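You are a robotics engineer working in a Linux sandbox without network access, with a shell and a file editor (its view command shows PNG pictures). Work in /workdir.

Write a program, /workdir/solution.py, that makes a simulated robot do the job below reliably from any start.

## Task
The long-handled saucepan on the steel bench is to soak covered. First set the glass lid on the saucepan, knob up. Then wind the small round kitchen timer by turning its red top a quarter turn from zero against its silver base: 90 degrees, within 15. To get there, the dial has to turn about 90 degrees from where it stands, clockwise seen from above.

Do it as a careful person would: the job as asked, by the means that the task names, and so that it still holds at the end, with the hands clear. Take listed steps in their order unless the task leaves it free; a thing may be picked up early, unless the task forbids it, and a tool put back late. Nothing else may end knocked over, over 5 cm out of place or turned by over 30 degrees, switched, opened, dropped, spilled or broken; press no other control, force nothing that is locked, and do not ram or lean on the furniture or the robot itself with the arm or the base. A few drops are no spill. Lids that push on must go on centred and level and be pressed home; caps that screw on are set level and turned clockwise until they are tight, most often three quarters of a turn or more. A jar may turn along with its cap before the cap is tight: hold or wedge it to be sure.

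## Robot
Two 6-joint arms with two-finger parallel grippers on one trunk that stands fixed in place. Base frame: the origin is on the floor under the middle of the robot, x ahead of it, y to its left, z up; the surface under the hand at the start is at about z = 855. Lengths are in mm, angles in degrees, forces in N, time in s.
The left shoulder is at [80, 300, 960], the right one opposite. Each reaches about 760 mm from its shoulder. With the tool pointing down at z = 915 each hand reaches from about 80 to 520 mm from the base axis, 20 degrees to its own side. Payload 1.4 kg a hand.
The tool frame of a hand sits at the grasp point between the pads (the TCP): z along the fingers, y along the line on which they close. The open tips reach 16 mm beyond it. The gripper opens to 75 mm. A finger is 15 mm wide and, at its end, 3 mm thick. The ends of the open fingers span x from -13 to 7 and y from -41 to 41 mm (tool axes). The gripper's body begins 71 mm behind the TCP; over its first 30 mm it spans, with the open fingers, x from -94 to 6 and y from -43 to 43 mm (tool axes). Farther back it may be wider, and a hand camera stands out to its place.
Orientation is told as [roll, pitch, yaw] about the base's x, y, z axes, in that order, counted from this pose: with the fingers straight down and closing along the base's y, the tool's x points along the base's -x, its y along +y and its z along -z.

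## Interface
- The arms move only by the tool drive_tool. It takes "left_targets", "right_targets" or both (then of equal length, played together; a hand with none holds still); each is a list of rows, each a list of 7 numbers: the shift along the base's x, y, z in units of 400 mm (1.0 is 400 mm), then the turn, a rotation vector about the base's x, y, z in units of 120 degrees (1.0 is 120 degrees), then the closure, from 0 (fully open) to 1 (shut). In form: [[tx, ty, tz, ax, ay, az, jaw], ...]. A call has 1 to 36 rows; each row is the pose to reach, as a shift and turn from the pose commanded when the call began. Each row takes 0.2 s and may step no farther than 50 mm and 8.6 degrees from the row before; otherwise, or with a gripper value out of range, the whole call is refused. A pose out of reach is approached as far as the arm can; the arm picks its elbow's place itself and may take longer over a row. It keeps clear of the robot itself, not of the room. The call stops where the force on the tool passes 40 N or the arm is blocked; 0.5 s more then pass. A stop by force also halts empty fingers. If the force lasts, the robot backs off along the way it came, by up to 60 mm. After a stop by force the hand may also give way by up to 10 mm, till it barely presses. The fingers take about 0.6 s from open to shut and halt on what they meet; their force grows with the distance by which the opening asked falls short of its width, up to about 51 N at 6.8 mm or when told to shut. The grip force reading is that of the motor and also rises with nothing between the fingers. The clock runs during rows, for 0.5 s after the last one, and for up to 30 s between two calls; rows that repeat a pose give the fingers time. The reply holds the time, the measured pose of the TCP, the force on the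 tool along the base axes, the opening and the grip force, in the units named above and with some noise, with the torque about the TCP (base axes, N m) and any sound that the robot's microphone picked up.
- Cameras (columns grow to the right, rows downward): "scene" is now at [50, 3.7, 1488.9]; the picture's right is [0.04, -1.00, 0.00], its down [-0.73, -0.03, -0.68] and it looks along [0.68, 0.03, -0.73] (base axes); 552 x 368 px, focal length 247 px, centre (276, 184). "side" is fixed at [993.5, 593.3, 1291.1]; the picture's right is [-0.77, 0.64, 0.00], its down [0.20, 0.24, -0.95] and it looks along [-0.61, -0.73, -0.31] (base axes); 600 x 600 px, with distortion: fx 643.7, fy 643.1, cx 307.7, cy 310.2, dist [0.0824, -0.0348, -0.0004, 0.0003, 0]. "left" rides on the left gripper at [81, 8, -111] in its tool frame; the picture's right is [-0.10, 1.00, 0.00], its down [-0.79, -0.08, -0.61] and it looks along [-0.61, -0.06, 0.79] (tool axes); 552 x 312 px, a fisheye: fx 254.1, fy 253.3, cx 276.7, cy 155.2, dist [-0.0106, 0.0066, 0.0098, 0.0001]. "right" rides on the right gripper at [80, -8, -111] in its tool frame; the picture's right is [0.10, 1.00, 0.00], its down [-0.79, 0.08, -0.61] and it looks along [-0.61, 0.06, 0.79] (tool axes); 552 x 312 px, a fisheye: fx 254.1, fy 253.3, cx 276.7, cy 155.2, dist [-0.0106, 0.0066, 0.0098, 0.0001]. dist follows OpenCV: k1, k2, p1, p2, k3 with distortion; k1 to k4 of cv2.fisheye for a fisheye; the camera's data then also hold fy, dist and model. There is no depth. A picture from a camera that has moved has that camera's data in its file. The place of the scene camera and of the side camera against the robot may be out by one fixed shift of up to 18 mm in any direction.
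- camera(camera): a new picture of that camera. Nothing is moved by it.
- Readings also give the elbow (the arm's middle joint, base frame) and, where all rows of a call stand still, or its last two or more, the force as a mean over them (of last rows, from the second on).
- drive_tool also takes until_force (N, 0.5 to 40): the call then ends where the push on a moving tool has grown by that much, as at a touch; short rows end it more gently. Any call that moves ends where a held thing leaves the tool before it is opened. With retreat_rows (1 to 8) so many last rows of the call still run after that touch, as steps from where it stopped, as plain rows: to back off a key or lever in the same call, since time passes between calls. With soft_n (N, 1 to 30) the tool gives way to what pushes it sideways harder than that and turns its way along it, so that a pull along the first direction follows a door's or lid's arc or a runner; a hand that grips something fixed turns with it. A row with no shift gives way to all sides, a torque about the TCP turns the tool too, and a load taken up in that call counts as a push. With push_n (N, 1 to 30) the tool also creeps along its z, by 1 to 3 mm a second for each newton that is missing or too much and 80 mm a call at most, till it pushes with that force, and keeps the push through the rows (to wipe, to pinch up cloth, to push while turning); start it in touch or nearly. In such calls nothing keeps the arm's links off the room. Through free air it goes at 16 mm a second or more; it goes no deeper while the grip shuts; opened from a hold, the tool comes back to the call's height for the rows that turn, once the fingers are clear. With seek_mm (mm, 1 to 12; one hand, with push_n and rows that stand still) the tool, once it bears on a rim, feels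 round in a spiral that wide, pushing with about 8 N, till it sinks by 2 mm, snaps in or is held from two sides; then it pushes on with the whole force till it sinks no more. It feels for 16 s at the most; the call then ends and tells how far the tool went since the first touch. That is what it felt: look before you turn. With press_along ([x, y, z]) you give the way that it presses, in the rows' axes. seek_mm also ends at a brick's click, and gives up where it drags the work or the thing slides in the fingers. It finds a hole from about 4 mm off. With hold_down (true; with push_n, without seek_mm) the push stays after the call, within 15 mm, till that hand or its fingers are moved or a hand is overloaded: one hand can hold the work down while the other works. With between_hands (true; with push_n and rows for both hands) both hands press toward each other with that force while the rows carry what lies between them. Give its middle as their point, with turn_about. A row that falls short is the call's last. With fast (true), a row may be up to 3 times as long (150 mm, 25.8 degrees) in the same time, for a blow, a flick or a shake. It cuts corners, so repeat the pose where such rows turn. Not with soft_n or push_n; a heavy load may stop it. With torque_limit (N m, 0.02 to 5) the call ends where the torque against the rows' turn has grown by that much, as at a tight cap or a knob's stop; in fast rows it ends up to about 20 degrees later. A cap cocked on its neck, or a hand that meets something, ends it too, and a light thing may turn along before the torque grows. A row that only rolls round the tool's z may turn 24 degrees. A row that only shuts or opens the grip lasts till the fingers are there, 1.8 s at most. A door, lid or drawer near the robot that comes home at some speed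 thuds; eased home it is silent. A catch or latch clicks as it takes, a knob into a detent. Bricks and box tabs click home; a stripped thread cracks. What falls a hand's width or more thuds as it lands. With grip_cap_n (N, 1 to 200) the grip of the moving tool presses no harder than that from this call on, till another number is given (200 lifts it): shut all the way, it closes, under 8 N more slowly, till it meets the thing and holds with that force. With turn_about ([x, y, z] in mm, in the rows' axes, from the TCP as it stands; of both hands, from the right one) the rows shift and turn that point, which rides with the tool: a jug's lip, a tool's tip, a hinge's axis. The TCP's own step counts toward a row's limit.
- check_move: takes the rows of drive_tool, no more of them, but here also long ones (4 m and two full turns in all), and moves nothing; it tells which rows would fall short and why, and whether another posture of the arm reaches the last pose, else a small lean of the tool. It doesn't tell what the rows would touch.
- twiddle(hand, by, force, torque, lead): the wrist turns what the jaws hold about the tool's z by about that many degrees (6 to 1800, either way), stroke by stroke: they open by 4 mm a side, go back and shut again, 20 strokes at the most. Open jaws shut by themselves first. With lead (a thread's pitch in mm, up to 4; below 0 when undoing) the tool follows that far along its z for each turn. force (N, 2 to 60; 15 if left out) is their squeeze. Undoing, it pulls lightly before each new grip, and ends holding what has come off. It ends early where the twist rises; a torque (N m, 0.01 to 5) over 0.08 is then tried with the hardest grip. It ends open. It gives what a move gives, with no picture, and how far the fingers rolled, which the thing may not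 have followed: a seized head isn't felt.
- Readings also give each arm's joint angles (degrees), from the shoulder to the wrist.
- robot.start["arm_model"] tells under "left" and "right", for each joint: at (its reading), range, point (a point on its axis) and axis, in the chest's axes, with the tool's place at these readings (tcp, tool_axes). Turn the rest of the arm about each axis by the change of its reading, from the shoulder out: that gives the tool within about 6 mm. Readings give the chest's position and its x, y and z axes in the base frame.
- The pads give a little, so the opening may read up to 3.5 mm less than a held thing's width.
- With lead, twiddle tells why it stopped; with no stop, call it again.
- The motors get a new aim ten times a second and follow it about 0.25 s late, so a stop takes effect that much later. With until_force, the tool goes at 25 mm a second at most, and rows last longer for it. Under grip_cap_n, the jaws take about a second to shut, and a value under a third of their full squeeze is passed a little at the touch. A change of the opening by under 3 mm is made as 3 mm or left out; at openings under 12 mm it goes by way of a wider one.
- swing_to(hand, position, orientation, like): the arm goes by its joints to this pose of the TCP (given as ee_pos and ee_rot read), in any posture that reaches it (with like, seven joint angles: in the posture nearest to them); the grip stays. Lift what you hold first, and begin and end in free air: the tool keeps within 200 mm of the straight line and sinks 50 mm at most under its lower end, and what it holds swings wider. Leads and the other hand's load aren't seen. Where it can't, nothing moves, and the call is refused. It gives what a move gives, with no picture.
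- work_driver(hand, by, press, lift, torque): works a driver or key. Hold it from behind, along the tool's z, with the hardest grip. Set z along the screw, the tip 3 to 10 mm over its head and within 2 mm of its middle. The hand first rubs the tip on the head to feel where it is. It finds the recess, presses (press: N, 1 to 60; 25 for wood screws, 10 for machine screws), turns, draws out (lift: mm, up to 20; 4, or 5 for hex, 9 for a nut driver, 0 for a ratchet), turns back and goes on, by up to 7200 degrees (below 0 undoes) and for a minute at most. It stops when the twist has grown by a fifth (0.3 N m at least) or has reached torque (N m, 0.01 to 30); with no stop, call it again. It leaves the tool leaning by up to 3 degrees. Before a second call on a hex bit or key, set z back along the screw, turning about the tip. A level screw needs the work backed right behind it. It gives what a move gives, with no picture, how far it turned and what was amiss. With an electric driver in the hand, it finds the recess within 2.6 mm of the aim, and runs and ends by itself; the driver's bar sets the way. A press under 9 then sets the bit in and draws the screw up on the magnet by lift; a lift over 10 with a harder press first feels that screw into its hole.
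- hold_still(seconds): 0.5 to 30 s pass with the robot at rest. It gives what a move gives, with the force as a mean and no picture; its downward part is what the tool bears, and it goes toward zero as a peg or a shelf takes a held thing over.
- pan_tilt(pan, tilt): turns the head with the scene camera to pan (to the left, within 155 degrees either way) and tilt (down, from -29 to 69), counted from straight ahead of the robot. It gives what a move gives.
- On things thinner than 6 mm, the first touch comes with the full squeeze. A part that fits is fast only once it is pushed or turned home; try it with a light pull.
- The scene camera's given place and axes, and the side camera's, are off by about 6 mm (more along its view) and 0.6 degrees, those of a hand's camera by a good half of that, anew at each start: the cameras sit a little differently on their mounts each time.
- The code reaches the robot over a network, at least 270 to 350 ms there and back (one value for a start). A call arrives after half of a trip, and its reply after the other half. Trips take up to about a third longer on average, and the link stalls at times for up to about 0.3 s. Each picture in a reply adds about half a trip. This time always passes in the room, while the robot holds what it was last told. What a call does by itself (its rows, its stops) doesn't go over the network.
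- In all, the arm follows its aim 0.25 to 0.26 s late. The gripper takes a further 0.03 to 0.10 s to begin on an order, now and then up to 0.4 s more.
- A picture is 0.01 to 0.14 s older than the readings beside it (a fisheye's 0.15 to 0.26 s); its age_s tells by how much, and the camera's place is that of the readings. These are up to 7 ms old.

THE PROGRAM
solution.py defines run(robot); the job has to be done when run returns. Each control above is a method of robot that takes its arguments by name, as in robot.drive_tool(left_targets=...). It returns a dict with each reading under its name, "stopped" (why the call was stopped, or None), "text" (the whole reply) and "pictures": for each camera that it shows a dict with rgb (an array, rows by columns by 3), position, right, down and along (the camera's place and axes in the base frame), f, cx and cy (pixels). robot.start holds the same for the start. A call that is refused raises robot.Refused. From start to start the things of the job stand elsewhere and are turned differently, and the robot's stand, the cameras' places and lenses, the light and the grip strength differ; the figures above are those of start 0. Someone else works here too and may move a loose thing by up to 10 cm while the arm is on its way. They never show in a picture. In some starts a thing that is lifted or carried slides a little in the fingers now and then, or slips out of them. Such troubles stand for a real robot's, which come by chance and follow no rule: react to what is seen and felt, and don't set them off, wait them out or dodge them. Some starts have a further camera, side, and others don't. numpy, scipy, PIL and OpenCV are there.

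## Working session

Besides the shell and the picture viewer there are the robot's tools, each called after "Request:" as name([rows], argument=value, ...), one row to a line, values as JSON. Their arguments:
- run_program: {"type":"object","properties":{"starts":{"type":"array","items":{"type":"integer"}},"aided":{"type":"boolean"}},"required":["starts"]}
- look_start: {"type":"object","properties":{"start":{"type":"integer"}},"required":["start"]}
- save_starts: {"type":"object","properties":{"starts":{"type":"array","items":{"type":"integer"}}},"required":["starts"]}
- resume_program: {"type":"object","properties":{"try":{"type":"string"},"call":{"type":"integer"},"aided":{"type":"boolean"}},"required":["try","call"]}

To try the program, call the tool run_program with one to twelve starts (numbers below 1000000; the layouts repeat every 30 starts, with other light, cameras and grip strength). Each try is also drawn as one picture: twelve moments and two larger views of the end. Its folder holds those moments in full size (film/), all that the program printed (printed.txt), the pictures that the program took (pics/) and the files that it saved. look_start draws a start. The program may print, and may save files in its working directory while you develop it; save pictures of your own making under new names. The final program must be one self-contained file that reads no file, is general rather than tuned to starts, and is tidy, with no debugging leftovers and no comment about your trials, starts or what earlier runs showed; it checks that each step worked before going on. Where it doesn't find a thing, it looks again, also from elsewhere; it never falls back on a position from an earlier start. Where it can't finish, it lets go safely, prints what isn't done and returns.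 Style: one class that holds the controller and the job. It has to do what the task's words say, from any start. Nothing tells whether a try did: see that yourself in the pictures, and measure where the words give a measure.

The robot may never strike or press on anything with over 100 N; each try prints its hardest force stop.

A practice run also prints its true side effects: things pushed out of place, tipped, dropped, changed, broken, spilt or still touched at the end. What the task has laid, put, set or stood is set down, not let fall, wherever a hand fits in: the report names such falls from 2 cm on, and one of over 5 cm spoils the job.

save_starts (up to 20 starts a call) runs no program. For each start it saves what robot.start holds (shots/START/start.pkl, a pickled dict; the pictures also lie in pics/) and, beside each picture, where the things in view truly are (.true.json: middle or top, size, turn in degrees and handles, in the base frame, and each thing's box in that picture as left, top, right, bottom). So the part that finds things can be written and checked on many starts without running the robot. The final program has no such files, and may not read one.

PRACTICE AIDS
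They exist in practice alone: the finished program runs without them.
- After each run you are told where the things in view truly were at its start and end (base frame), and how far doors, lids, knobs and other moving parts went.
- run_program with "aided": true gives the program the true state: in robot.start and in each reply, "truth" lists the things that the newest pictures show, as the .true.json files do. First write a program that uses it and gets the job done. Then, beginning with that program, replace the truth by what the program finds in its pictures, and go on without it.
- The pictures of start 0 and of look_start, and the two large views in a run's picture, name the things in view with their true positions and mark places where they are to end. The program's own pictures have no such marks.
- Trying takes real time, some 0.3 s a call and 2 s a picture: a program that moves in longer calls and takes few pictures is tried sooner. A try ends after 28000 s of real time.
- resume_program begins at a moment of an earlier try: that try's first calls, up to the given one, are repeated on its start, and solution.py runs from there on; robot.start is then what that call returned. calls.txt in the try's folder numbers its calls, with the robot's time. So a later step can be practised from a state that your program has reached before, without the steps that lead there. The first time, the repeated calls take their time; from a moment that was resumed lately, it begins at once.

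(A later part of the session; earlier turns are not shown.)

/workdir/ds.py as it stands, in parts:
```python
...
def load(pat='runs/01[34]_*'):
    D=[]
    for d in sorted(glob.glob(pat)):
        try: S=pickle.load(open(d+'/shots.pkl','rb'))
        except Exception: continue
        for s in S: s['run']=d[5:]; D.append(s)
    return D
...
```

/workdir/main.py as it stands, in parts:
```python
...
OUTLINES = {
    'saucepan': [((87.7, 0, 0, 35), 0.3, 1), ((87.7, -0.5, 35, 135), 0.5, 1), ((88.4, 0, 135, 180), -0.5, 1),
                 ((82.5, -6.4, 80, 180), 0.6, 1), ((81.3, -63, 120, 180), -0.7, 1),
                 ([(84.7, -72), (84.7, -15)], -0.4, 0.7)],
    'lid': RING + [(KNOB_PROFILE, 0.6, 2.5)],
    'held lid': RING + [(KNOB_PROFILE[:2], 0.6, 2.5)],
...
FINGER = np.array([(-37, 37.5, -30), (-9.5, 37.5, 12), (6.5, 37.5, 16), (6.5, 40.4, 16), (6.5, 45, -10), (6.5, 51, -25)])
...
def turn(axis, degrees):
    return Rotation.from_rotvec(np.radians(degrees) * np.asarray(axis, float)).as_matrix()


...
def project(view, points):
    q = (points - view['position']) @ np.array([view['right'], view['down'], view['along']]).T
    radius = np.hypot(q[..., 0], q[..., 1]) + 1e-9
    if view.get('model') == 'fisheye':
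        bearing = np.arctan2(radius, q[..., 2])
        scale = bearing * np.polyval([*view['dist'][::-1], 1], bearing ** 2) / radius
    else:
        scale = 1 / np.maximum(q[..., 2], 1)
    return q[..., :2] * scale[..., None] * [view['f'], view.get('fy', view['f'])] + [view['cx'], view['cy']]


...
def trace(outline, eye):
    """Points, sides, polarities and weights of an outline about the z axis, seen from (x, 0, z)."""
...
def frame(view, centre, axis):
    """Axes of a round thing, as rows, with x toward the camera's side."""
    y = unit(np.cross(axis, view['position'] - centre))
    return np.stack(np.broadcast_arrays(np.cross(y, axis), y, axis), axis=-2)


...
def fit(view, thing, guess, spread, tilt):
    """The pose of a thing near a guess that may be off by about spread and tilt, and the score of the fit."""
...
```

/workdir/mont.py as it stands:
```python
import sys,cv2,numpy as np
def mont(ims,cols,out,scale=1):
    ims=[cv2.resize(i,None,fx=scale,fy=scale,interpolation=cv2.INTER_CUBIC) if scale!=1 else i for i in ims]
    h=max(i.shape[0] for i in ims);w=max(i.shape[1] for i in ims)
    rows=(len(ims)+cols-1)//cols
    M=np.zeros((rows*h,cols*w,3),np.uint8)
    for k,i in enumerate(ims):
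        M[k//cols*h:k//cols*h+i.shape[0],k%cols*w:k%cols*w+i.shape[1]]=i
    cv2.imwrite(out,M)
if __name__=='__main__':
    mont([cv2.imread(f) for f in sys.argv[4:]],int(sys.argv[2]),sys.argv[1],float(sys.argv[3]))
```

```bash
cd /workdir; cut -c1-250 runs/015_start11/debug.txt | sed 's/ F \[[^]]*\]//' | awk '/fit scene.*timer/{f=1} f' | sed 's/| lid.*tim/| tim/' | head -120
```

```text
   # fit scene 26 timer score 0.78 [551.2 338.2 912.8] off [ 11.2 338.2   1.8] tip 0.1 cpu 0.4
123 190.9 left [146.2 -47.  -66.2] [ -0.5   0.3 -11.5] 0.0 -> [492.7 336.  988.6] [-0.3, -25.3, 5.0] 74.6 | tim [542.0, 325.0, 872.0] 0 0.0 
   # fit left 27 timer score 0.91 [548.1 324.3 918. ] off [ -3.1 -13.8   5.1] tip 0.3 cpu 0.5
126 195.1 left [ 43.4 -12.5 -38.8] [ 0.2  0.4 -0.4] 0.0 -> [535.5 321.7 947.5] [-0.2, -25.0, 3.9] 74.6 | tim [542.0, 325.0, 872.0] 0 0.0 
   # fit left 28 timer score 0.88 [546.  326.1 916.1] off [-2.1  1.7 -1.9] tip 0.4 cpu 0.3
129 198.8 left [ 10.4   4.4 -22.5] [0.1 0.  0.6] 0.0 -> [546.2 324.4 924.9] [-0.2, -24.6, 4.3] 74.6 | tim [542.0, 325.0, 872.0] 0 0.0 
   # fit left 29 timer score 0.87 [544.5 328.7 915.5] off [-1.5  2.6 -0.6] tip 0.5 cpu 0.3
132 202.2 left [-1.7  4.3 -9.4] [ 0.2 -0.4  0.2] 0.0 -> [546.6 327.8 912. ] [0.1, -24.9, 4.5] 74.6 | tim [542.0, 325.0, 872.0] 0 0.0 
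133 203.4 left [-2.1  0.9  3.5] [-0.1 -0.1 -0.1] 0.0 -> [545.8 329.2 911.9] [0.1, -24.7, 4.6] 74.6 | tim [542.0, 325.0, 872.0] 0 0.0 
134 204.7 left [-1.3 -0.5  3.6] [-0.1 -0.3 -0.2] 0.0 -> [544.8 328.8 914.5] [0.1, -25.0, 4.4] 74.6 | tim [542.0, 325.0, 872.0] 0 0.0 
135 206.9 left [0. 0. 0.] [0. 0. 0.] 1.0 -> [543.4 329.2 914.3] [0.0, -24.9, 4.4] 61.1 | tim [541.0, 326.0, 872.0] 0 -0.0 
136 208.9 left [-25.   -1.5  70. ] [0. 0. 0.] 1.0 -> [520.6 327.1 985. ] [0.0, -25.1, 4.3] 36.5 | tim [506.0, 331.0, 872.0] 0 0.0 stopped in row 4 (left hand): the held thing left the t
   # SETBACK stopped in row 4 (left hand): the held thing left the tool; the commanded pose is now the measured one
137 210.2 right [-3.4  0.4  4.9] [-0.2 -0.3  0. ] 0.0 -> [ 349.9 -380.2 1041.5] [0.0, -24.2, -15.6] 75.0 | tim [506.0, 331.0, 872.0] 0 0.0 
138 212.0 left [0. 0. 0.] [0. 0. 0.] 0.0 -> [520.6 327.7 985.4] [0.0, -25.1, 4.4] 74.8 | tim [506.0, 331.0, 872.0] 0 0.0 
139 213.7 left [-25.4  -2.   54.3] [0. 0. 0.] 0.0 -> [ 495.9  325.8 1032.1] [0.0, -24.3, 4.4] 74.8 | tim [506.0, 331.0, 872.0] 0 0.0 
140 215.9 left [-145.9   54.2   12.9] [ 0.1 -0.7 11. ] 0.0 -> [ 351.2  381.1 1053.2] [0.0, -25.6, 15.5] 74.8 | tim [506.0, 331.0, 872.0] 0 0.0 
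   # fit scene 30 timer score 0.79 [515.  345.1 911.3] off [-25.  345.1   0.3] tip 0.1 cpu 0.4
143 220.3 left [109.  -41.4 -71.8] [-0.1  0.6 -9.8] 0.0 -> [455.8 341.2 982.7] [-0.2, -25.1, 6.4] 74.8 | tim [506.0, 331.0, 872.0] 0 0.0 
   # fit left 31 timer score 0.93 [512.7 330.5 917.7] off [ -2.3 -14.5   6.3] tip 0.5 cpu 0.5
146 224.6 left [ 45.  -11.8 -33. ] [ 0.2  0.1 -0.7] 0.0 -> [501.3 327.6 951.1] [0.0, -25.2, 5.0] 74.8 | tim [506.0, 331.0, 872.0] 0 0.0 
   # fit left 32 timer score 0.89 [510.6 332.  915.9] off [-2.1  1.5 -1.8] tip 0.5 cpu 0.3
149 228.3 left [  9.2   4.4 -26.2] [-0.   0.3  0.7] 0.0 -> [513.5 330.8 929.1] [0.0, -25.6, 5.4] 74.8 | tim [506.0, 331.0, 872.0] 0 0.0 
150 229.5 left [-2.9  1.2 -4.2] [-0.1  0.6  0.3] 0.0 -> [510.  330.8 922.9] [0.0, -24.9, 5.4] 74.8 | tim [506.0, 331.0, 872.0] 0 0.0 
   # fit left 33 timer score 0.86 [509.  335.1 915.4] off [-1.6  3.1 -0.5] tip 0.4 cpu 0.3
153 233.2 left [-1.   4.4 -7.4] [ 0.  -0.1  0.3] 0.0 -> [509.7 335.3 917.3] [0.0, -25.1, 5.9] 74.8 | tim [506.0, 331.0, 872.0] 0 0.0 
154 235.0 left [0. 0. 0.] [0. 0. 0.] 1.0 -> [509.6 335.4 915.9] [-0.1, -25.1, 6.0] 61.0 | tim [506.0, 331.0, 872.0] 0 0.0 
155 237.3 left [-24.9  -2.   70. ] [0. 0. 0.] 1.0 -> [484.  334.7 976. ] [0.0, -24.0, 6.1] 32.2 | tim [472.0, 346.0, 872.0] 0 0.1 stopped in row 4 (left hand): the held thing left the 
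   # SETBACK stopped in row 4 (left hand): the held thing left the tool; the commanded pose is now the measured one
156 238.5 right [0.2 0.  2.7] [-0.2 -0.6  0.1] 0.0 -> [ 349.8 -380.3 1042.5] [0.1, -24.4, -15.6] 75.0 | tim [472.0, 346.0, 872.0] 0 0.1 
157 240.2 left [0. 0. 0.] [0. 0. 0.] 0.0 -> [484.  334.8 976.1] [0.0, -24.0, 6.1] 75.0 | tim [472.0, 346.0, 872.0] 0 0.1 
158 241.6 left [-24.3  -2.6  54.8] [0. 0. 0.] 0.0 -> [ 461.4  333.  1024.5] [0.0, -23.3, 6.1] 75.0 | tim [472.0, 346.0, 872.0] 0 0.1 
159 243.7 left [-111.4   47.    20.5] [ 0.3 -1.7  9.3] 0.0 -> [ 349.9  379.6 1051.8] [0.1, -25.7, 15.5] 75.0 | tim [472.0, 346.0, 872.0] 0 0.1 
   # fit scene 34 timer score 0.80 [477.2 359.1 914. ] off [-62.8 359.1   3. ] tip 0.1 cpu 0.4
162 247.8 left [ 72.8 -28.2 -67.8] [-0.2  0.7 -7.5] 0.0 -> [417.5 352.9 984.7] [-0.1, -24.7, 8.5] 75.0 | tim [472.0, 346.0, 872.0] 0 0.1 
   # fit left 35 timer score 0.92 [478.2 347.  918. ] off [  1.1 -12.1   4. ] tip 0.7 cpu 0.5
165 252.2 left [ 48.8  -7.6 -34.7] [ 0.1 -0.3 -0.4] 0.0 -> [465.2 343.5 950.2] [-0.1, -25.1, 7.6] 75.0 | tim [472.0, 346.0, 872.0] 0 0.1 
   # fit left 36 timer score 0.89 [476.4 348.2 915.6] off [-1.8  1.2 -2.4] tip 0.7 cpu 0.3
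168 256.0 left [ 11.2   4.8 -25.7] [0.1 0.2 0.5] 0.0 -> [481.  347.4 929.2] [-0.1, -25.8, 7.9] 75.0 | tim [472.0, 346.0, 872.0] 0 0.1 
169 257.2 left [-4.6  0.8 -4.6] [-0.   0.8  0.2] 0.0 -> [479.5 348.  924.7] [-0.1, -25.1, 8.0] 75.0 | tim [472.0, 346.0, 872.0] 0 0.1 
170 258.5 left [-3.1  0.2 -0.1] [0.1 0.1 0.1] 0.0 -> [474.9 348.3 920.5] [-0.1, -24.3, 8.1] 75.0 | tim [472.0, 346.0, 872.0] 0 0.1 
171 259.8 left [ 1.5 -0.1  4.1] [ 0.2 -0.7  0. ] 0.0 -> [475.1 348.5 919.8] [0.2, -24.4, 8.0] 75.0 | tim [472.0, 346.0, 872.0] 0 0.1 
   # fit left 37 timer score 0.88 [474.  350.5 915.7] off [-2.4  2.2  0.1] tip 0.6 cpu 0.3
174 263.2 left [-1.1  2.  -4.2] [-0.1 -0.6 -0. ] 0.0 -> [474.2 350.4 916.9] [0.1, -24.8, 8.1] 75.0 | tim [472.0, 346.0, 872.0] 0 0.1 
175 265.4 left [0. 0. 0.] [0. 0. 0.] 1.0 -> [472.5 350.5 915.8] [0.0, -24.9, 8.2] 60.6 | tim [472.0, 346.0, 872.0] 0 0.1 
176 268.6 left [-24.8  -3.   70. ] [0. 0. 0.] 1.0 -> [447.8 347.7 983.7] [0.0, -24.7, 8.3] 0.0 | tim [457.0, 319.0, 872.0] 0 0.2 stopped in row 4 (left hand): the held thing left the t
   # SETBACK stopped in row 4 (left hand): the held thing left the tool; the commanded pose is now the measured one
177 269.8 right [-0.1  0.4  1.9] [-0.2 -0.4  0.1] 0.0 -> [ 350.1 -380.2 1043.4] [0.1, -24.6, -15.6] 75.0 | tim [457.0, 319.0, 872.0] 0 0.2 
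178 271.5 left [0. 0. 0.] [0. 0. 0.] 0.0 -> [447.8 348.2 983.9] [0.1, -24.7, 8.3] 74.6 | tim [457.0, 319.0, 872.0] 0 0.2 
179 273.0 left [-24.8  -3.7  54.5] [0. 0. 0.] 0.0 -> [ 423.2  345.6 1035. ] [0.1, -24.0, 8.4] 74.6 | tim [457.0, 319.0, 872.0] 0 0.2 
180 274.7 left [-73.2  34.4  10. ] [ 0.1 -1.   7. ] 0.0 -> [ 352.5  381.1 1048.7] [0.2, -25.8, 15.4] 74.6 | tim [457.0, 319.0, 872.0] 0 0.2 
   # fit scene 38 timer score 0.80 [461.4 330.4 914.4] off [-78.6 330.4   3.4] tip 0.1 cpu 0.4
183 278.9 left [ 54.  -54.9 -64.3] [ -0.3   0.8 -11.2] 0.0 -> [403.8 325.3 989.9] [0.0, -25.6, 4.6] 74.6 | tim [457.0, 319.0, 872.0] 0 0.2 
   # fit left 39 timer score 0.93 [463.5 317.9 917.8] off [  2.1 -12.4   3.4] tip 0.5 cpu 0.5
186 283.3 left [ 47.8  -8.2 -40.1] [-0.   0.6 -0.3] 0.0 -> [448.2 317.5 945.6] [-0.2, -24.0, 3.9] 74.6 | tim [457.0, 319.0, 872.0] 0 0.2 
187 284.5 left [ 3.3 -0.5  4.2] [ 0.3 -1.   0.5] 0.0 -> [453.2 316.9 948.4] [0.0, -25.0, 4.2] 74.6 | tim [457.0, 319.0, 872.0] 0 0.2 
   # fit left 40 timer score 0.88 [461.4 319.8 915.5] off [-2.1  1.9 -2.3] tip 0.5 cpu 0.3
190 288.2 left [  8.2   2.9 -23.9] [ 0.  -0.   0.1] 0.0 -> [464.3 318.6 930. ] [0.0, -26.0, 4.3] 74.6 | tim [457.0, 319.0, 872.0] 0 0.2 
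191 289.4 left [-2.9  1.2 -5.5] [-0.1  1.   0. ] 0.0 -> [462.6 319.4 924.3] [0.0, -25.2, 4.3] 74.6 | tim [457.0, 319.0, 872.0] 0 0.2 
   # fit left 41 timer score 0.84 [459.8 322.  914.8] off [-1.6  2.3 -0.7] tip 0.5 cpu 0.3
194 292.9 left [-2.8  2.6 -9.4] [-0.   0.2  0. ] 0.0 -> [458.4 321.1 913.6] [0.0, -24.6, 4.6] 74.6 | tim [457.0, 319.0, 872.0] 0 0.2 
195 294.2 left [1.4 0.9 1.2] [ 0.  -0.4 -0.3] 0.0 -> [459.3 322.3 913.8] [0.0, -24.8, 4.7] 74.6 | tim [457.0, 319.0, 872.0] 0 0.2 
196 296.1 left [0. 0. 0.] [0. 0. 0.] 1.0 -> [459.8 322.6 913.5] [0.1, -24.9, 4.3] 60.8 | tim [457.0, 319.0, 872.0] 0 0.1 
197 297.8 left [-25.   -1.4  70. ] [0. 0. 0.] 1.0 -> [433.4 320.2 975.3] [0.1, -23.7, 4.3] 48.5 | tim [425.0, 328.0, 872.0] 0 0.1 stopped in row 4 (left hand): the held thing left the to
   # SETBACK stopped in row 4 (left hand): the held thing left the tool; the commanded pose is now the measured one
198 299.1 right [0.  0.2 1.4] [-0.2 -0.3  0.1] 0.0 -> [ 350.  -380.2 1043.5] [0.1, -24.6, -15.6] 75.0 | tim [425.0, 328.0, 872.0] 0 0.1 
199 300.7 left [0. 0. 0.] [0. 0. 0.] 0.0 -> [433.4 320.2 974.9] [0.1, -23.7, 4.2] 74.6 | tim [425.0, 328.0, 872.0] 0 0.1 
200 302.4 left [-24.   -1.9  54.9] [0. 0. 0.] 0.0 -> [ 408.3  318.3 1025. ] [0.1, -22.9, 4.2] 74.6 | tim [425.0, 328.0, 872.0] 0 0.1 
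201 304.0 left [-58.3  61.7  20. ] [ 0.3 -2.1 11.2] 0.0 -> [ 352.7  381.6 1049.1] [0.2, -25.8, 15.5] 74.6 | tim [425.0, 328.0, 872.0] 0 0.1 
   # fit scene 42 timer score 0.79 [426.9 339.2 915.8] off [-113.1  339.2    4.8] tip 0.1 cpu 0.4
204 308.0 left [ 19.5 -48.2 -63.2] [-0.3  0.8 -9.5] 0.0 -> [370.4 332.5 989.8] [-0.1, -25.6, 6.3] 74.6 | tim [425.0, 328.0, 872.0] 0 0.1 
   # fit left 43 timer score 0.90 [430.6 327.9 918. ] off [  3.7 -11.3   2.2] tip 0.1 cpu 0.5
207 312.6 left [ 48.4  -6.  -39.8] [ 0.   0.6 -0.2] 0.0 -> [414.9 325.9 947.3] [-0.3, -24.1, 5.7] 74.6 | tim [425.0, 328.0, 872.0] 0 0.1 
208 313.8 left [3.8 0.7 2.7] [ 0.4 -0.9  0.5] 0.0 -> [419.5 326.  949.2] [0.0, -24.8, 5.8] 74.6 | tim [425.0, 328.0, 872.0] 0 0.1 
   # fit left 44 timer score 0.86 [428.3 329.6 915.5] off [-2.3  1.7 -2.4] tip 0.5 cpu 0.3
211 317.5 left [  8.7   3.6 -24.7] [ 0.  -0.2  0.3] 0.0 -> [432.1 329.5 930.7] [0.2, -25.9, 6.3] 74.6 | tim [425.0, 328.0, 872.0] 0 0.1 
212 318.8 left [-3.8  0.1 -6.1] [-0.3  0.9 -0.3] 0.0 -> [428.8 329.  924. ] [-0.2, -25.3, 6.3] 74.6 | tim [425.0, 328.0, 872.0] 0 0.1 
   # fit left 45 timer score 0.86 [427.1 331.8 914.9] off [-1.2  2.2 -0.6] tip 0.6 cpu 0.3
215 322.3 left [-1.6  2.8 -9. ] [ 0.1  0.3 -0.1] 0.0 -> [427.1 332.3 915.1] [0.0, -24.8, 6.4] 74.6 | tim [425.0, 328.0, 872.0] 0 0.1 
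216 323.9 left [0. 0. 0.] [0. 0. 0.] 1.0 -> [427.2 332.1 915.1] [0.0, -24.8, 6.4] 60.6 | tim [425.0, 329.0, 872.0] 0 0.1 
217 325.6 left [-24.9  -2.2  70. ] [0. 0. 0.] 1.0 -> [399.1 329.3 969.7] [0.0, -22.5, 6.4] 60.6 | tim [395.0, 327.0, 927.0] 2 0.1 
218 329.3 left [  83.6 -249.3   45.3] [-90.    0.6  -8.4] 1.0 -> [ 487.7   83.6 1022.7] [-88.7, 1.6, 19.9] 60.4 | tim [510.0, 38.0, 1014.0] 88 0.1 
219 330.5 left [ -5.   -3.6 -22.7] [0. 0. 0.] 1.0 -> [480.7  80.  997.7] [-88.4, 2.2, 19.4] 60.4 | tim [502.0, 34.0, 989.0] 88 0.1 
220 335.8 right [115.  294.9 -48.3] [  1.8 -89.8 108.6] 0.0 -> [463.9 -87.4 996.8] [-90.9, -44.5, 175.1] 75.0 | tim [502.0, 34.0, 989.0] 88 0.1 
   # fit right 46 timer base score 0.59 [490.6   4.7 992.1] off [ 15.  -19.6  -5. ] tip 7.2 cpu 0.3
223 339.8 right [25.9 47.4 -9.6] [ 5.6 -0.6  4.7] 0.0 -> [488.7 -38.2 989.9] [-97.9, -43.2, -175.1] 75.0 | tim [502.0, 34.0, 988.0] 88 0.1 
   # fit right 47 timer base score 0.65 [492.8  11.5 991.8] off [ 2.2  6.8 -0.3] tip 10.1 cpu 0.3
226 343.4 right [ 7.  27.9  1.4] [-4.4 -0.8  8.4] 0.0 -> [497.  -11.8 989. ] [-92.7, -43.2, -170.3] 75.0 | tim [502.0, 34.0, 988.0] 88 0.1 
227 344.7 right [-1.2  1.5  2.3] [-0.6 -0.5  0.1] 0.0 -> [497.6 -10.4 982.7] [-91.8, -44.1, -170.8] 75.0 | tim [502.0, 34.0, 988.0] 88 0.1 
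228 346.0 right [-1.8  0.1  8.6] [ 0.2 -1.3 -0. ] 0.0 -> [496.7  -9.4 992.4] [-91.9, -42.4, -170.6] 75.0 | tim [502.0, 34.0, 988.0] 88 0.1 
   # fit right 48 timer base score 0.80 [493.6  11.7 993. ] off [0.8 0.2 1.3] tip 0.8 cpu 0.3
231 349.9 right [-4.3 30.   0.8] [ 0.4  0.1 -0.7] 0.0 -> [488.4  20.2 994.4] [-91.9, -42.5, -170.9] 75.0 | tim [502.0, 34.0, 988.0] 88 0.1 
232 351.1 right [ 4.   0.4 -1.1] [ 0.4 -0.  -0.4] 0.0 -> [ 492.5   20.7 1002. ] [-93.0, -41.0, -170.5] 75.0 | tim [502.0, 34.0, 988.0] 88 0.1 
233 352.4 right [-0.1 -0.1 -8.7] [-0.6  1.3 -0.1] 0.0 -> [493.6  21.4 994.7] [-92.6, -42.4, -171.1] 75.0 | tim [501.0, 34.0, 988.0] 88 0.1 
   # fit right 49 timer base score 0.73 [494.5  12.  992.8] off [ 0.9  0.3 -0.2] tip 0.2 cpu 0.3
   # in [ 0.9  1.3 -9.6]
236 356.9 right [0. 0. 0.] [0. 0. 0.] 1.0 -> [493.5  21.3 994.3] [-92.6, -42.6, -171.1] 61.0 | tim [502.0, 33.0, 988.0] 88 0.2 
239 362.7 right [0. 0. 0.] [-11.6  92.2   3.1] 1.0 -> [492.4  21.6 993.9] [92.9, -45.9, 5.8] 61.0 | tim [502.0, 34.0, 988.0] 88 91.1 
   # wound 90.8
242 366.0 right [0. 0. 0.] [0. 0. 0.] 0.0 -> [492.5  21.5 992.1] [92.5, -44.8, 6.1] 74.9 | tim [502.0, 34.0, 988.0] 88 91.2 
243 367.7 right [  15.  -108.9   -3.4] [0. 0. 0.] 0.0 -> [505.  -61.7 989.6] [92.0, -44.0, 5.3] 74.9 | tim [502.0, 34.0, 988.0] 88 91.2 
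244 371.4 left [-72.7 250.5 -21.7] [89.8 -2.   6.7] 1.0 -> [404.6 328.4 973.6] [-0.3, -22.3, 4.8] 60.4 | tim [407.0, 327.0, 924.0] 5 91.2 
245 372.8 left [ 22.6   3.7 -40.5] [ 0.5 -2.5  1.7] 1.0 -> [424.9 331.9 937.3] [0.2, -25.6, 5.6] 60.4 | tim [429.0, 331.0, 883.0] 7 91.1 
246 374.3 left [ 1.2  0.1 -5. ] [0. 0. 0.] 1.0 -> [426.6 332.1 935.9] [0.2, -25.9, 5.7] 60.4 | tim [431.0, 332.0, 882.0] 7 91.1 
247 375.7 left [ 0.  0. -5.] [0. 0. 0.] 1.0 -> [426.6 332.  930.3] [0.2, -25.9, 5.7] 60.4 | tim [431.0, 331.0, 876.0] 7 91.1 
248 377.2 left [ 0.  0. -5.] [0. 0. 0.] 1.0 -> [428.4 331.9 928.8] [0.2, -26.2, 5.7] 60.4 | tim [432.0, 332.0, 875.0] 5 91.1 
249 378.7 left [-0.  0. -5.] [0. 0. 0.] 1.0 -> [430.9 332.3 927.7] [0.2, -27.0, 5.7] 60.4 | tim [433.0, 332.0, 873.0] 2 91.1 
250 380.1 left [-0. -0. -5.] [0. 0. 0.] 1.0 -> [433.  332.7 926.4] [0.3, -27.5, 5.7] 60.4 | tim [433.0, 332.0, 873.0] 1 91.0 
251 381.6 left [-0. -0. -5.] [0. 0. 0.] 1.0 -> [433.3 333.  926.1] [0.3, -27.7, 5.7] 60.4 | tim [434.0, 332.0, 873.0] 1 91.0 
252 383.1 left [-0. -0. -5.] [0. 0. 0.] 1.0 -> [433.1 333.  925.8] [0.3, -28.1, 5.7] 60.4 | tim [434.0, 332.0, 873.0] 1 90.9 
253 384.6 left [-0. -0. -5.] [0. 0. 0.] 1.0 -> [438.3 333.1 925.3] [0.2, -29.6, 5.7] 60.4 | tim [439.0, 332.0, 872.0] 0 89.7 
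254 386.1 left [-0. -0. -5.] [0. 0. 0.] 1.0 -> [438.2 333.2 925. ] [0.2, -30.0, 5.8] 60.4 | tim [439.0, 332.0, 872.0] 0 89.7 
255 387.6 left [-0. -0. -5.] [0. 0. 0.] 1.0 -> [438.3 333.4 924.4] [0.2, -30.3, 5.8] 60.4 | tim [440.0, 332.0, 872.0] 0 89.7 
256 389.7 left [0. 0. 0.] [0. 0. 0.] 0.0 -> [438.  333.6 927.2] [0.1, -30.3, 5.8] 75.0 | tim [439.0, 332.0, 872.0] 0 89.4 
257 391.4 left [-49.8  -4.4  70. ] [0. 0. 0.] 0.0 -> [380.8 328.7 954.6] [0.1, -29.5, 5.8] 75.0 | tim [439.0, 332.0, 872.0] 0 89.2 
258 392.9 left [-24.5  -2.6  50.4] [0. 0. 0.] 0.0 -> [ 358.2  327.7 1005.1] [0.1, -29.7, 5.9] 75.0 | tim [439.0, 332.0, 872.0] 0 89.1 
259 394.5 left [-8.2 52.3 39.9] [-1.   4.6  9.5] 0.0 -> [ 347.7  377.7 1050.6] [0.2, -25.8, 15.2] 75.0 | tim [439.0, 332.0, 872.0] 0 88.9 
260 395.8 right [-155.9 -318.    55.5] [-77.   22.6 -70. ] 0.0 -> [505.  -63.  981.7] [91.7, -43.3, 5.3] 74.9 | tim [439.0, 332.0, 872.0] 0 88.8 
```

```bash
cd /workdir; grep '#' runs/015_start0/debug.txt | cut -c1-200; grep '#' runs/015_start11/debug.txt | cut -c1-200 | head -90
```

```text
   # mount left [-2.7 -1.3  3.6] 0.9
   # mount right [1.2 5.2 2.3] 0.8
   # fit scene 2 saucepan score 0.72 [644.6 -10.4 956.3] off [104.6 -10.4   8.3] tip 0.2 cpu 0.6
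   # fit scene 2 lid score 0.61 [ 578.6 -227.9  874.8] off [  38.6 -227.9    8.8] tip 0.1 cpu 0.8
   # fit right 3 lid score 0.73 [ 570.8 -223.3  864.5] off [ -7.8   4.6 -10.2] tip 2.7 cpu 1.0
   # fit right 4 lid score 0.56 [ 572.3 -221.4  864.1] off [ 1.5  1.9 -0.5] tip 0.3 cpu 0.5
   # fit right 5 lid score 0.49 [ 572.3 -220.1  864.3] off [0.  1.3 0.2] tip 0.1 cpu 0.5
   # near [0.  1.3 0.2]
   # fit left 6 saucepan score 0.76 [634.8  -5.9 956. ] off [-9.8  4.5 -0.3] tip 1.5 cpu 0.6
   # lay right flat 61.2 pitch -4.0 short 5
   # fit left 7 saucepan score 0.64 [634.2  -5.7 956.2] off [-0.5  0.2  0.1] tip 0.2 cpu 0.4
   # fit left 7 held lid score 0.55 [ 620.   -27.3 1011.5] off [ -0.3 -10.3  -2.6] tip 3.9 cpu 0.5
   # hover [-12.6 -21.5  55.8] [-0.   0.1  1. ] [ 8.2 19.2  0. ] [ 1.6  4.2 -0.2]
   # fit left 8 saucepan score 0.61 [634.9  -6.2 955.8] off [ 0.6 -0.5 -0.4] tip 0.1 cpu 0.4
   # fit left 8 held lid score 0.59 [630.2  -9.7 998.2] off [-2.3  0.9  0.4] tip 0.2 cpu 0.5
   # hover [-3.3 -3.4 42.6] [0.1 0.  1. ] [-1.1  1.1  0. ] [ 0.2  0.1 -0. ]
   # down 5.2 [ -0.1   0.6 -30.5] 7.1
   # down 11.1 [  0.3   0.8 -30.6] 7.0
   # down 16.7 [  0.5   0.8 -31. ] 6.6
   # down 23.2 [  4.4   2.8 -30.5] 7.1
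   # down 28.5 [  6.4   4.2 -31.2] 6.4
   # down 34.1 [  6.6   4.2 -31.6] 6.0
   # down 39.6 [  7.9   5.  -32.1] 5.5
   # fit left 9 lid score 0.62 [635.5  -4.  960.8] off [ 0.8  2.2 -0.9] tip 0.1 cpu 0.5
   # LAID [0.8 2.2 5. ] 0.1
   # fit scene 10 timer score 0.89 [588.1 152.3 906.9] off [ 48.1 152.3  -4.2] tip 0.2 cpu 0.4
   # fit left 11 timer score 0.91 [565.3 153.8 911.5] off [-22.8   1.5   4.7] tip 2.5 cpu 0.5
   # fit left 12 timer score 0.89 [564.4 154.1 911.1] off [-0.8  0.4 -0.4] tip 0.1 cpu 0.3
   # fit left 13 timer score 0.87 [563.8 154.1 911.2] off [-0.6 -0.1  0.1] tip 0.4 cpu 0.3
   # fit right 14 timer base score 0.63 [445.3  42.  995.7] off [18.4 17.4 -1.1] tip 1.4 cpu 0.3
   # fit right 15 timer base score 0.77 [441.5  44.  995. ] off [-3.8  2.  -0.7] tip 1.2 cpu 0.3
   # fit right 16 timer base score 0.79 [440.4  43.4 994.8] off [-1.1 -0.6 -0.2] tip 0.3 cpu 0.3
   # fit right 17 timer base score 0.75 [438.9  43.  994.7] off [-1.5 -0.4 -0.1] tip 0.3 cpu 0.3
   # in [  0.6   2.2 -10.4]
   # wound 78.4
   # wound 95.0
   # mount left [3.7 0.6 5.1] 0.8
   # mount right [ 5.3 -2.9 -4.2] 0.8
   # fit scene 2 saucepan score 0.65 [683.4 104.3 962.2] off [143.4 104.3  14.2] tip 0.3 cpu 0.6
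   # fit scene 2 lid score 0.52 [ 616.  -118.6  882.5] off [  76.  -118.6   16.5] tip 0.1 cpu 0.8
   # fit right 3 lid score 0.75 [ 620.8 -112.4  878.9] off [ 4.8  6.3 -3.6] tip 3.3 cpu 1.0
   # fit right 4 lid score 0.59 [ 618.  -115.4  877.6] off [-2.8 -3.  -1.2] tip 0.1 cpu 0.5
   # fit right 5 lid score 0.51 [ 618.6 -118.8  875.9] off [ 0.6 -3.4 -1.8] tip 0.0 cpu 0.5
   # near [ 0.6 -3.4 -1.8]
   # fit left 6 saucepan score 0.78 [682.8  89.  968.4] off [ -0.6 -15.4   6.1] tip 3.0 cpu 0.6
   # SETBACK stopped in row 4 (right hand): the held thing left the tool; the commanded pose is now the measured one
   # fit scene 7 saucepan score 0.65 [683.3 104.4 962.4] off [143.3 104.4  14.3] tip 0.3 cpu 0.6
   # fit scene 7 lid score 0.61 [ 529.8 -113.7  881.5] off [ -10.2 -113.7   15.5] tip 0.1 cpu 0.8
   # fit right 8 lid score 0.74 [ 534.2 -107.2  878.1] off [ 4.5  6.4 -3.3] tip 3.4 cpu 1.0
   # fit right 9 lid score 0.51 [ 531.3 -109.3  877.5] off [-3.  -2.1 -0.6] tip 0.2 cpu 0.6
   # fit right 10 lid score 0.50 [ 530.9 -110.7  875.9] off [-0.3 -1.4 -1.6] tip 0.1 cpu 0.5
   # near [-0.3 -1.4 -1.6]
   # fit left 11 saucepan score 0.81 [682.5  88.6 968. ] off [ -0.8 -15.8   5.6] tip 3.0 cpu 0.7
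   # lay right flat 61.5 pitch 8.0 short 24.1
   # fit left 12 saucepan score 0.72 [682.8  88.8 968. ] off [ 0.3  0.2 -0. ] tip 0.1 cpu 0.4
   # fit left 12 held lid score 0.59 [ 654.2   64.7 1000.6] off [ -2.6 -10.5 -19.6] tip 1.1 cpu 0.5
   # hover [-26.9 -24.6  33.6] [-0.1 -0.1  1. ] [ 6.6 11.7  0. ] [-0.1  1.3  0.1]
   # fit left 13 saucepan score 0.71 [682.7  88.7 968. ] off [-0.  -0.1  0. ] tip 0.1 cpu 0.4
   # fit left 13 held lid score 0.63 [ 653.8   65.8 1001. ] off [-5.2 -3.7 -2.9] tip 1.0 cpu 0.4
   # hover [-27.2 -23.4  34.1] [-0.1 -0.1  1. ] [ 6.8 10.4  0. ] [-0.   1.   0.1]
   # fit left 14 saucepan score 0.72 [682.8  88.8 968. ] off [0.  0.1 0. ] tip 0.2 cpu 0.4
   # fit left 14 held lid score 0.62 [ 653.5   66.3 1001.4] off [-0.5  0.2 -0.1] tip 0.9 cpu 0.5
   # hover [-27.6 -23.1  34.4] [-0.1 -0.1  1. ] [ 7.3 10.1  0. ] [-0.   0.9  0.1]
   # fit left 15 saucepan score 0.58 [682.9  88.8 967.9] off [ 0.1  0.1 -0.1] tip 0.1 cpu 0.4
   # fit left 15 held lid score 0.66 [651.6  66.6 987.1] off [-1.6 -0.5 -0.8] tip 1.0 cpu 0.5
   # hover [-30.3 -22.6  20.3] [-0.1 -0.1  1. ] [9.9 9.7 0. ] [ 0.8 -0.5  0.1]
   # fit left 16 saucepan score 0.58 [682.9  88.9 967.9] off [ 0.   0.1 -0. ] tip 0.1 cpu 0.4
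   # fit left 16 held lid score 0.65 [651.   67.3 987.5] off [-0.5  0.5  0.5] tip 1.1 cpu 0.4
   # hover [-30.9 -22.   20.8] [-0.1 -0.1  1. ] [10.6  9.   0. ] [ 0.9 -0.6  0.1]
   # fit left 17 saucepan score 0.56 [682.8  88.8 967.9] off [-0.  -0.1  0.1] tip 0.1 cpu 0.4
   # fit left 17 held lid score 0.64 [652.6  68.1 985.4] off [0.6 0.1 0.6] tip 1.1 cpu 0.4
   # hover [-29.4 -21.   18.6] [-0.1 -0.1  1. ] [9.  8.1 0. ] [ 0.9 -0.6  0.1]
   # down 25.2 [-8.  -6.6 24.1] 37.6
   # fit left 18 lid score 0.62 [670.1  78.1 976.3] off [-12.4 -10.8   2.4] tip 7.8 cpu 0.6
   # LAID [-12.3 -10.9   8.8] 7.8
   # fit left 19 lid score 0.61 [666.8  77.7 974.5] off [ 5.4 -2.7 17.6] tip 2.6 cpu 1.0
   # fit left 20 lid score 0.60 [664.8  81.5 975.5] off [-2.   3.8  1.1] tip 0.6 cpu 0.6
   # fit left 21 lid score 0.50 [665.7  84.6 972.5] off [ 0.8  3.  -3. ] tip 0.3 cpu 0.5
   # near [ 0.8  3.  -3. ]
   # fit right 22 saucepan score 0.63 [679.8 107.6 966.4] off [ 6.1 16.4 18.4] tip 3.3 cpu 0.7
   # lay left flat 64.4 pitch -4.0 short 5
   # fit right 23 saucepan score 0.46 [678.7 107.4 966.8] off [-1.1 -0.3  0.4] tip 0.4 cpu 0.4
   # fit right 23 held lid score 0.53 [659.2 111.2 982. ] off [ -1.7   3.3 -22.4] tip 0.4 cpu 0.5
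   # hover [-19.2   4.5  15.4] [ 0.1 -0.   1. ] [14.4 -3.   0. ] [ 0.1 -2.1 -0.1]
   # fit right 24 saucepan score 0.65 [679.6 107.9 966.4] off [ 0.9  0.5 -0.4] tip 0.3 cpu 0.4
   # fit right 24 held lid score 0.44 [ 673.8  107.1 1022.3] off [ 3.5  1.  -0.5] tip 2.1 cpu 0.5
   # hover [-4.8  2.2 56. ] [ 0. -0.  1.] [ 0.1 -0.6  0. ] [ 0.7  1.9 -0. ]
   # down 5.9 [  0.7  -0.5 -45.7] 5.2
   # down 11.4 [  0.8  -0.8 -46.2] 4.7
   # down 16.8 [  1.3  -0.8 -46.8] 4.1
   # down 23.5 [  4.4  -1.9 -46.1] 4.8
   # down 27.6 [  8.7  -2.9 -48. ] 2.9
   # down 33.0 [  9.4  -3.  -48.6] 2.3
   # down 36.9 [ 10.9  -3.5 -50.7] 0.2
   # down 41.0 [ 12.9  -4.2 -52.6] -1.7
   # fit right 25 lid score 0.63 [689.8 105.8 971. ] off [10.3 -1.8 -1.4] tip 0.9 cpu 0.6
   # LAID [10.3 -1.8  4.6] 0.9
   # fit scene 26 timer score 0.78 [551.2 338.2 912.8] off [ 11.2 338.2   1.8] tip 0.1 cpu 0.4
   # fit left 27 timer score 0.91 [548.1 324.3 918. ] off [ -3.1 -13.8   5.1] tip 0.3 cpu 0.5
   # fit left 28 timer score 0.88 [546.  326.1 916.1] off [-2.1  1.7 -1.9] tip 0.4 cpu 0.3
   # fit left 29 timer score 0.87 [544.5 328.7 915.5] off [-1.5  2.6 -0.6] tip 0.5 cpu 0.3
   # SETBACK stopped in row 4 (left hand): the held thing left the tool; the commanded pose is now the measured one
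   # fit scene 30 timer score 0.79 [515.  345.1 911.3] off [-25.  345.1   0.3] tip 0.1 cpu 0.4
   # fit left 31 timer score 0.93 [512.7 330.5 917.7] off [ -2.3 -14.5   6.3] tip 0.5 cpu 0.5
   # fit left 32 timer score 0.89 [510.6 332.  915.9] off [-2.1  1.5 -1.8] tip 0.5 cpu 0.3
   # fit left 33 timer score 0.86 [509.  335.1 915.4] off [-1.6  3.1 -0.5] tip 0.4 cpu 0.3
   # SETBACK stopped in row 4 (left hand): the held thing left the tool; the commanded pose is now the measured one
   # fit scene 34 timer score 0.80 [477.2 359.1 914. ] off [-62.8 359.1   3. ] tip 0.1 cpu 0.4
   # fit left 35 timer score 0.92 [478.2 347.  918. ] off [  1.1 -12.1   4. ] tip 0.7 cpu 0.5
   # fit left 36 timer score 0.89 [476.4 348.2 915.6] off [-1.8  1.2 -2.4] tip 0.7 cpu 0.3
   # fit left 37 timer score 0.88 [474.  350.5 915.7] off [-2.4  2.2  0.1] tip 0.6 cpu 0.3
   # SETBACK stopped in row 4 (left hand): the held thing left the tool; the commanded pose is now the measured one
   # fit scene 38 timer score 0.80 [461.4 330.4 914.4] off [-78.6 330.4   3.4] tip 0.1 cpu 0.4
   # fit left 39 timer score 0.93 [463.5 317.9 917.8] off [  2.1 -12.4   3.4] tip 0.5 cpu 0.5
   # fit left 40 timer score 0.88 [461.4 319.8 915.5] off [-2.1  1.9 -2.3] tip 0.5 cpu 0.3
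   # fit left 41 timer score 0.84 [459.8 322.  914.8] off [-1.6  2.3 -0.7] tip 0.5 cpu 0.3
   # SETBACK stopped in row 4 (left hand): the held thing left the tool; the commanded pose is now the measured one
   # fit scene 42 timer score 0.79 [426.9 339.2 915.8] off [-113.1  339.2    4.8] tip 0.1 cpu 0.4
   # fit left 43 timer score 0.90 [430.6 327.9 918. ] off [  3.7 -11.3   2.2] tip 0.1 cpu 0.5
   # fit left 44 timer score 0.86 [428.3 329.6 915.5] off [-2.3  1.7 -2.4] tip 0.5 cpu 0.3
   # fit left 45 timer score 0.86 [427.1 331.8 914.9] off [-1.2  2.2 -0.6] tip 0.6 cpu 0.3
   # fit right 46 timer base score 0.59 [490.6   4.7 992.1] off [ 15.  -19.6  -5. ] tip 7.2 cpu 0.3
   # fit right 47 timer base score 0.65 [492.8  11.5 991.8] off [ 2.2  6.8 -0.3] tip 10.1 cpu 0.3
   # fit right 48 timer base score 0.80 [493.6  11.7 993. ] off [0.8 0.2 1.3] tip 0.8 cpu 0.3
   # fit right 49 timer base score 0.73 [494.5  12.  992.8] off [ 0.9  0.3 -0.2] tip 0.2 cpu 0.3
   # in [ 0.9  1.3 -9.6]
```

```bash
cd /workdir; cat > dv.py <<'EOF'
import pickle,glob,sys,numpy as np,cv2
import main as M
from main import *
from mont import mont
np.set_printoptions(precision=1,suppress=True,linewidth=200)
def shots(run): return pickle.load(open(glob.glob('runs/%s/shots.pkl'%run)[0],'rb'))
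def pose(v,h):
    s=v['state'];return np.array(s[h+'_ee_pos']),Rotation.from_euler('xyz',s[h+'_ee_rot'],degrees=True).as_matrix()@np.diag([-1.,1,-1])
def draw(v,items=None,S=2,box=None,fingers=False,label=''):
    im=cv2.resize(np.ascontiguousarray((255*(v['rgb'][...,::-1]/255.)**.75).astype('uint8')),None,fx=S,fy=S,interpolation=cv2.INTER_CUBIC)
    cols=[(0,255,0),(255,255,0),(0,255,255),(255,0,255)];U=[]
    if items is None: items=[(f['thing'],f['pose']) for f in v['fits']]
    def dots(uv,c):
        for u in (uv+.5)*S-.5:
            if np.all(np.abs(u)<1e4): cv2.circle(im,(int(round(u[0])),int(round(u[1]))),1,c,-1)
    for k,(th,(c,a)) in enumerate(items):
        ax=frame(v,c,a);uv=project(v,trace(OUTLINES[th],ax@(v['position']-c))[0]@ax+c);U.append(uv);dots(uv,cols[k%4])
    if fingers:
        p,R=pose(v,v['cam']);line=np.array([np.interp(np.linspace(0,5,41),range(6),c) for c in FINGER.T]).T
        for m in(1,-1): dots(project(v,p+(line+[0,v['state'][v['cam']+'_width']/2-37.5,0])*[1,m,1]@R.T),(255,0,255))
        dots(project(v,p[None]),(255,255,255))
    if box and U:
        U=np.vstack(U);m=(U.min(0)+U.max(0))/2*S;w,h=int(box[0]*S),int(box[1]*S)
        x=int(np.clip(m[0]-w/2,0,im.shape[1]-w));y=int(np.clip(m[1]-h/2,0,im.shape[0]-h));im=im[y:y+h,x:x+w]
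    if v.get('model')=='fisheye': im=im[::-1,::-1]
    im=im.copy();cv2.putText(im,'%s %s k%d %s'%(label,v['cam'],v['k'],' '.join('%.2f'%f['score'] for f in v['fits'])),(5,14),0,.5,(0,255,255),1)
    return im
if __name__=='__main__':
    S=shots(sys.argv[1]);mont([draw(S[int(k)],S=1.5) for k in sys.argv[2:]],2,'v/a.png')
EOF
cat > a1.py <<'EOF'
from dv import *
L=[]
for run,ks in(('015_start11',(29,45,50)),('015_start0',(13,18)),('015_start26',(14,19))):
    S=shots(run)
    for k in ks:
        v=S[k]
        if v['cam']!='left': print(run,k,v['cam'],[f['thing'] for f in v['fits']]);continue
        p,R=pose(v,'left')
        if not v['fits']:
            ps,sc=fit(v,'timer',(p,R@turn([0,1,0],25)@[0,0,-1]),6,12);v['fits']=[dict(thing='timer',pose=ps,score=sc)]
        ps=v['fits'][0]['pose'];print(run,k,v['fits'][0]['thing'],R.T@(ps[0]-p),(R.T@ps[1]).round(2).tolist(),v['state']['left_width'],v['state']['left_finger_force'])
        L.append(draw(v,S=2.5,box=(220,170),fingers=True,label=run))
mont(L,3,'v/a.png')
EOF
python a1.py
```

```text
015_start11 29 timer [5.2 4.5 8. ] [-0.41, 0.01, -0.91] 74.6 0.1
015_start11 45 timer [5.  3.  7.5] [-0.42, -0.0, -0.91] 74.6 0.0
015_start11 50 timer [2.3 0.2 6.4] [-0.27, -0.0, -0.96] 60.4 35.0
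015_start0 13 timer [6.6 0.6 9.7] [-0.49, -0.03, -0.87] 75.1 0.1
015_start0 18 timer [-2.4 -0.3 -4.4] [-0.5, -0.01, -0.86] 61.2 39.3
015_start26 14 right ['timer base']
015_start26 19 timer [-1.6  0.2  2.1] [-0.45, 0.0, -0.89] 60.8 32.6
```

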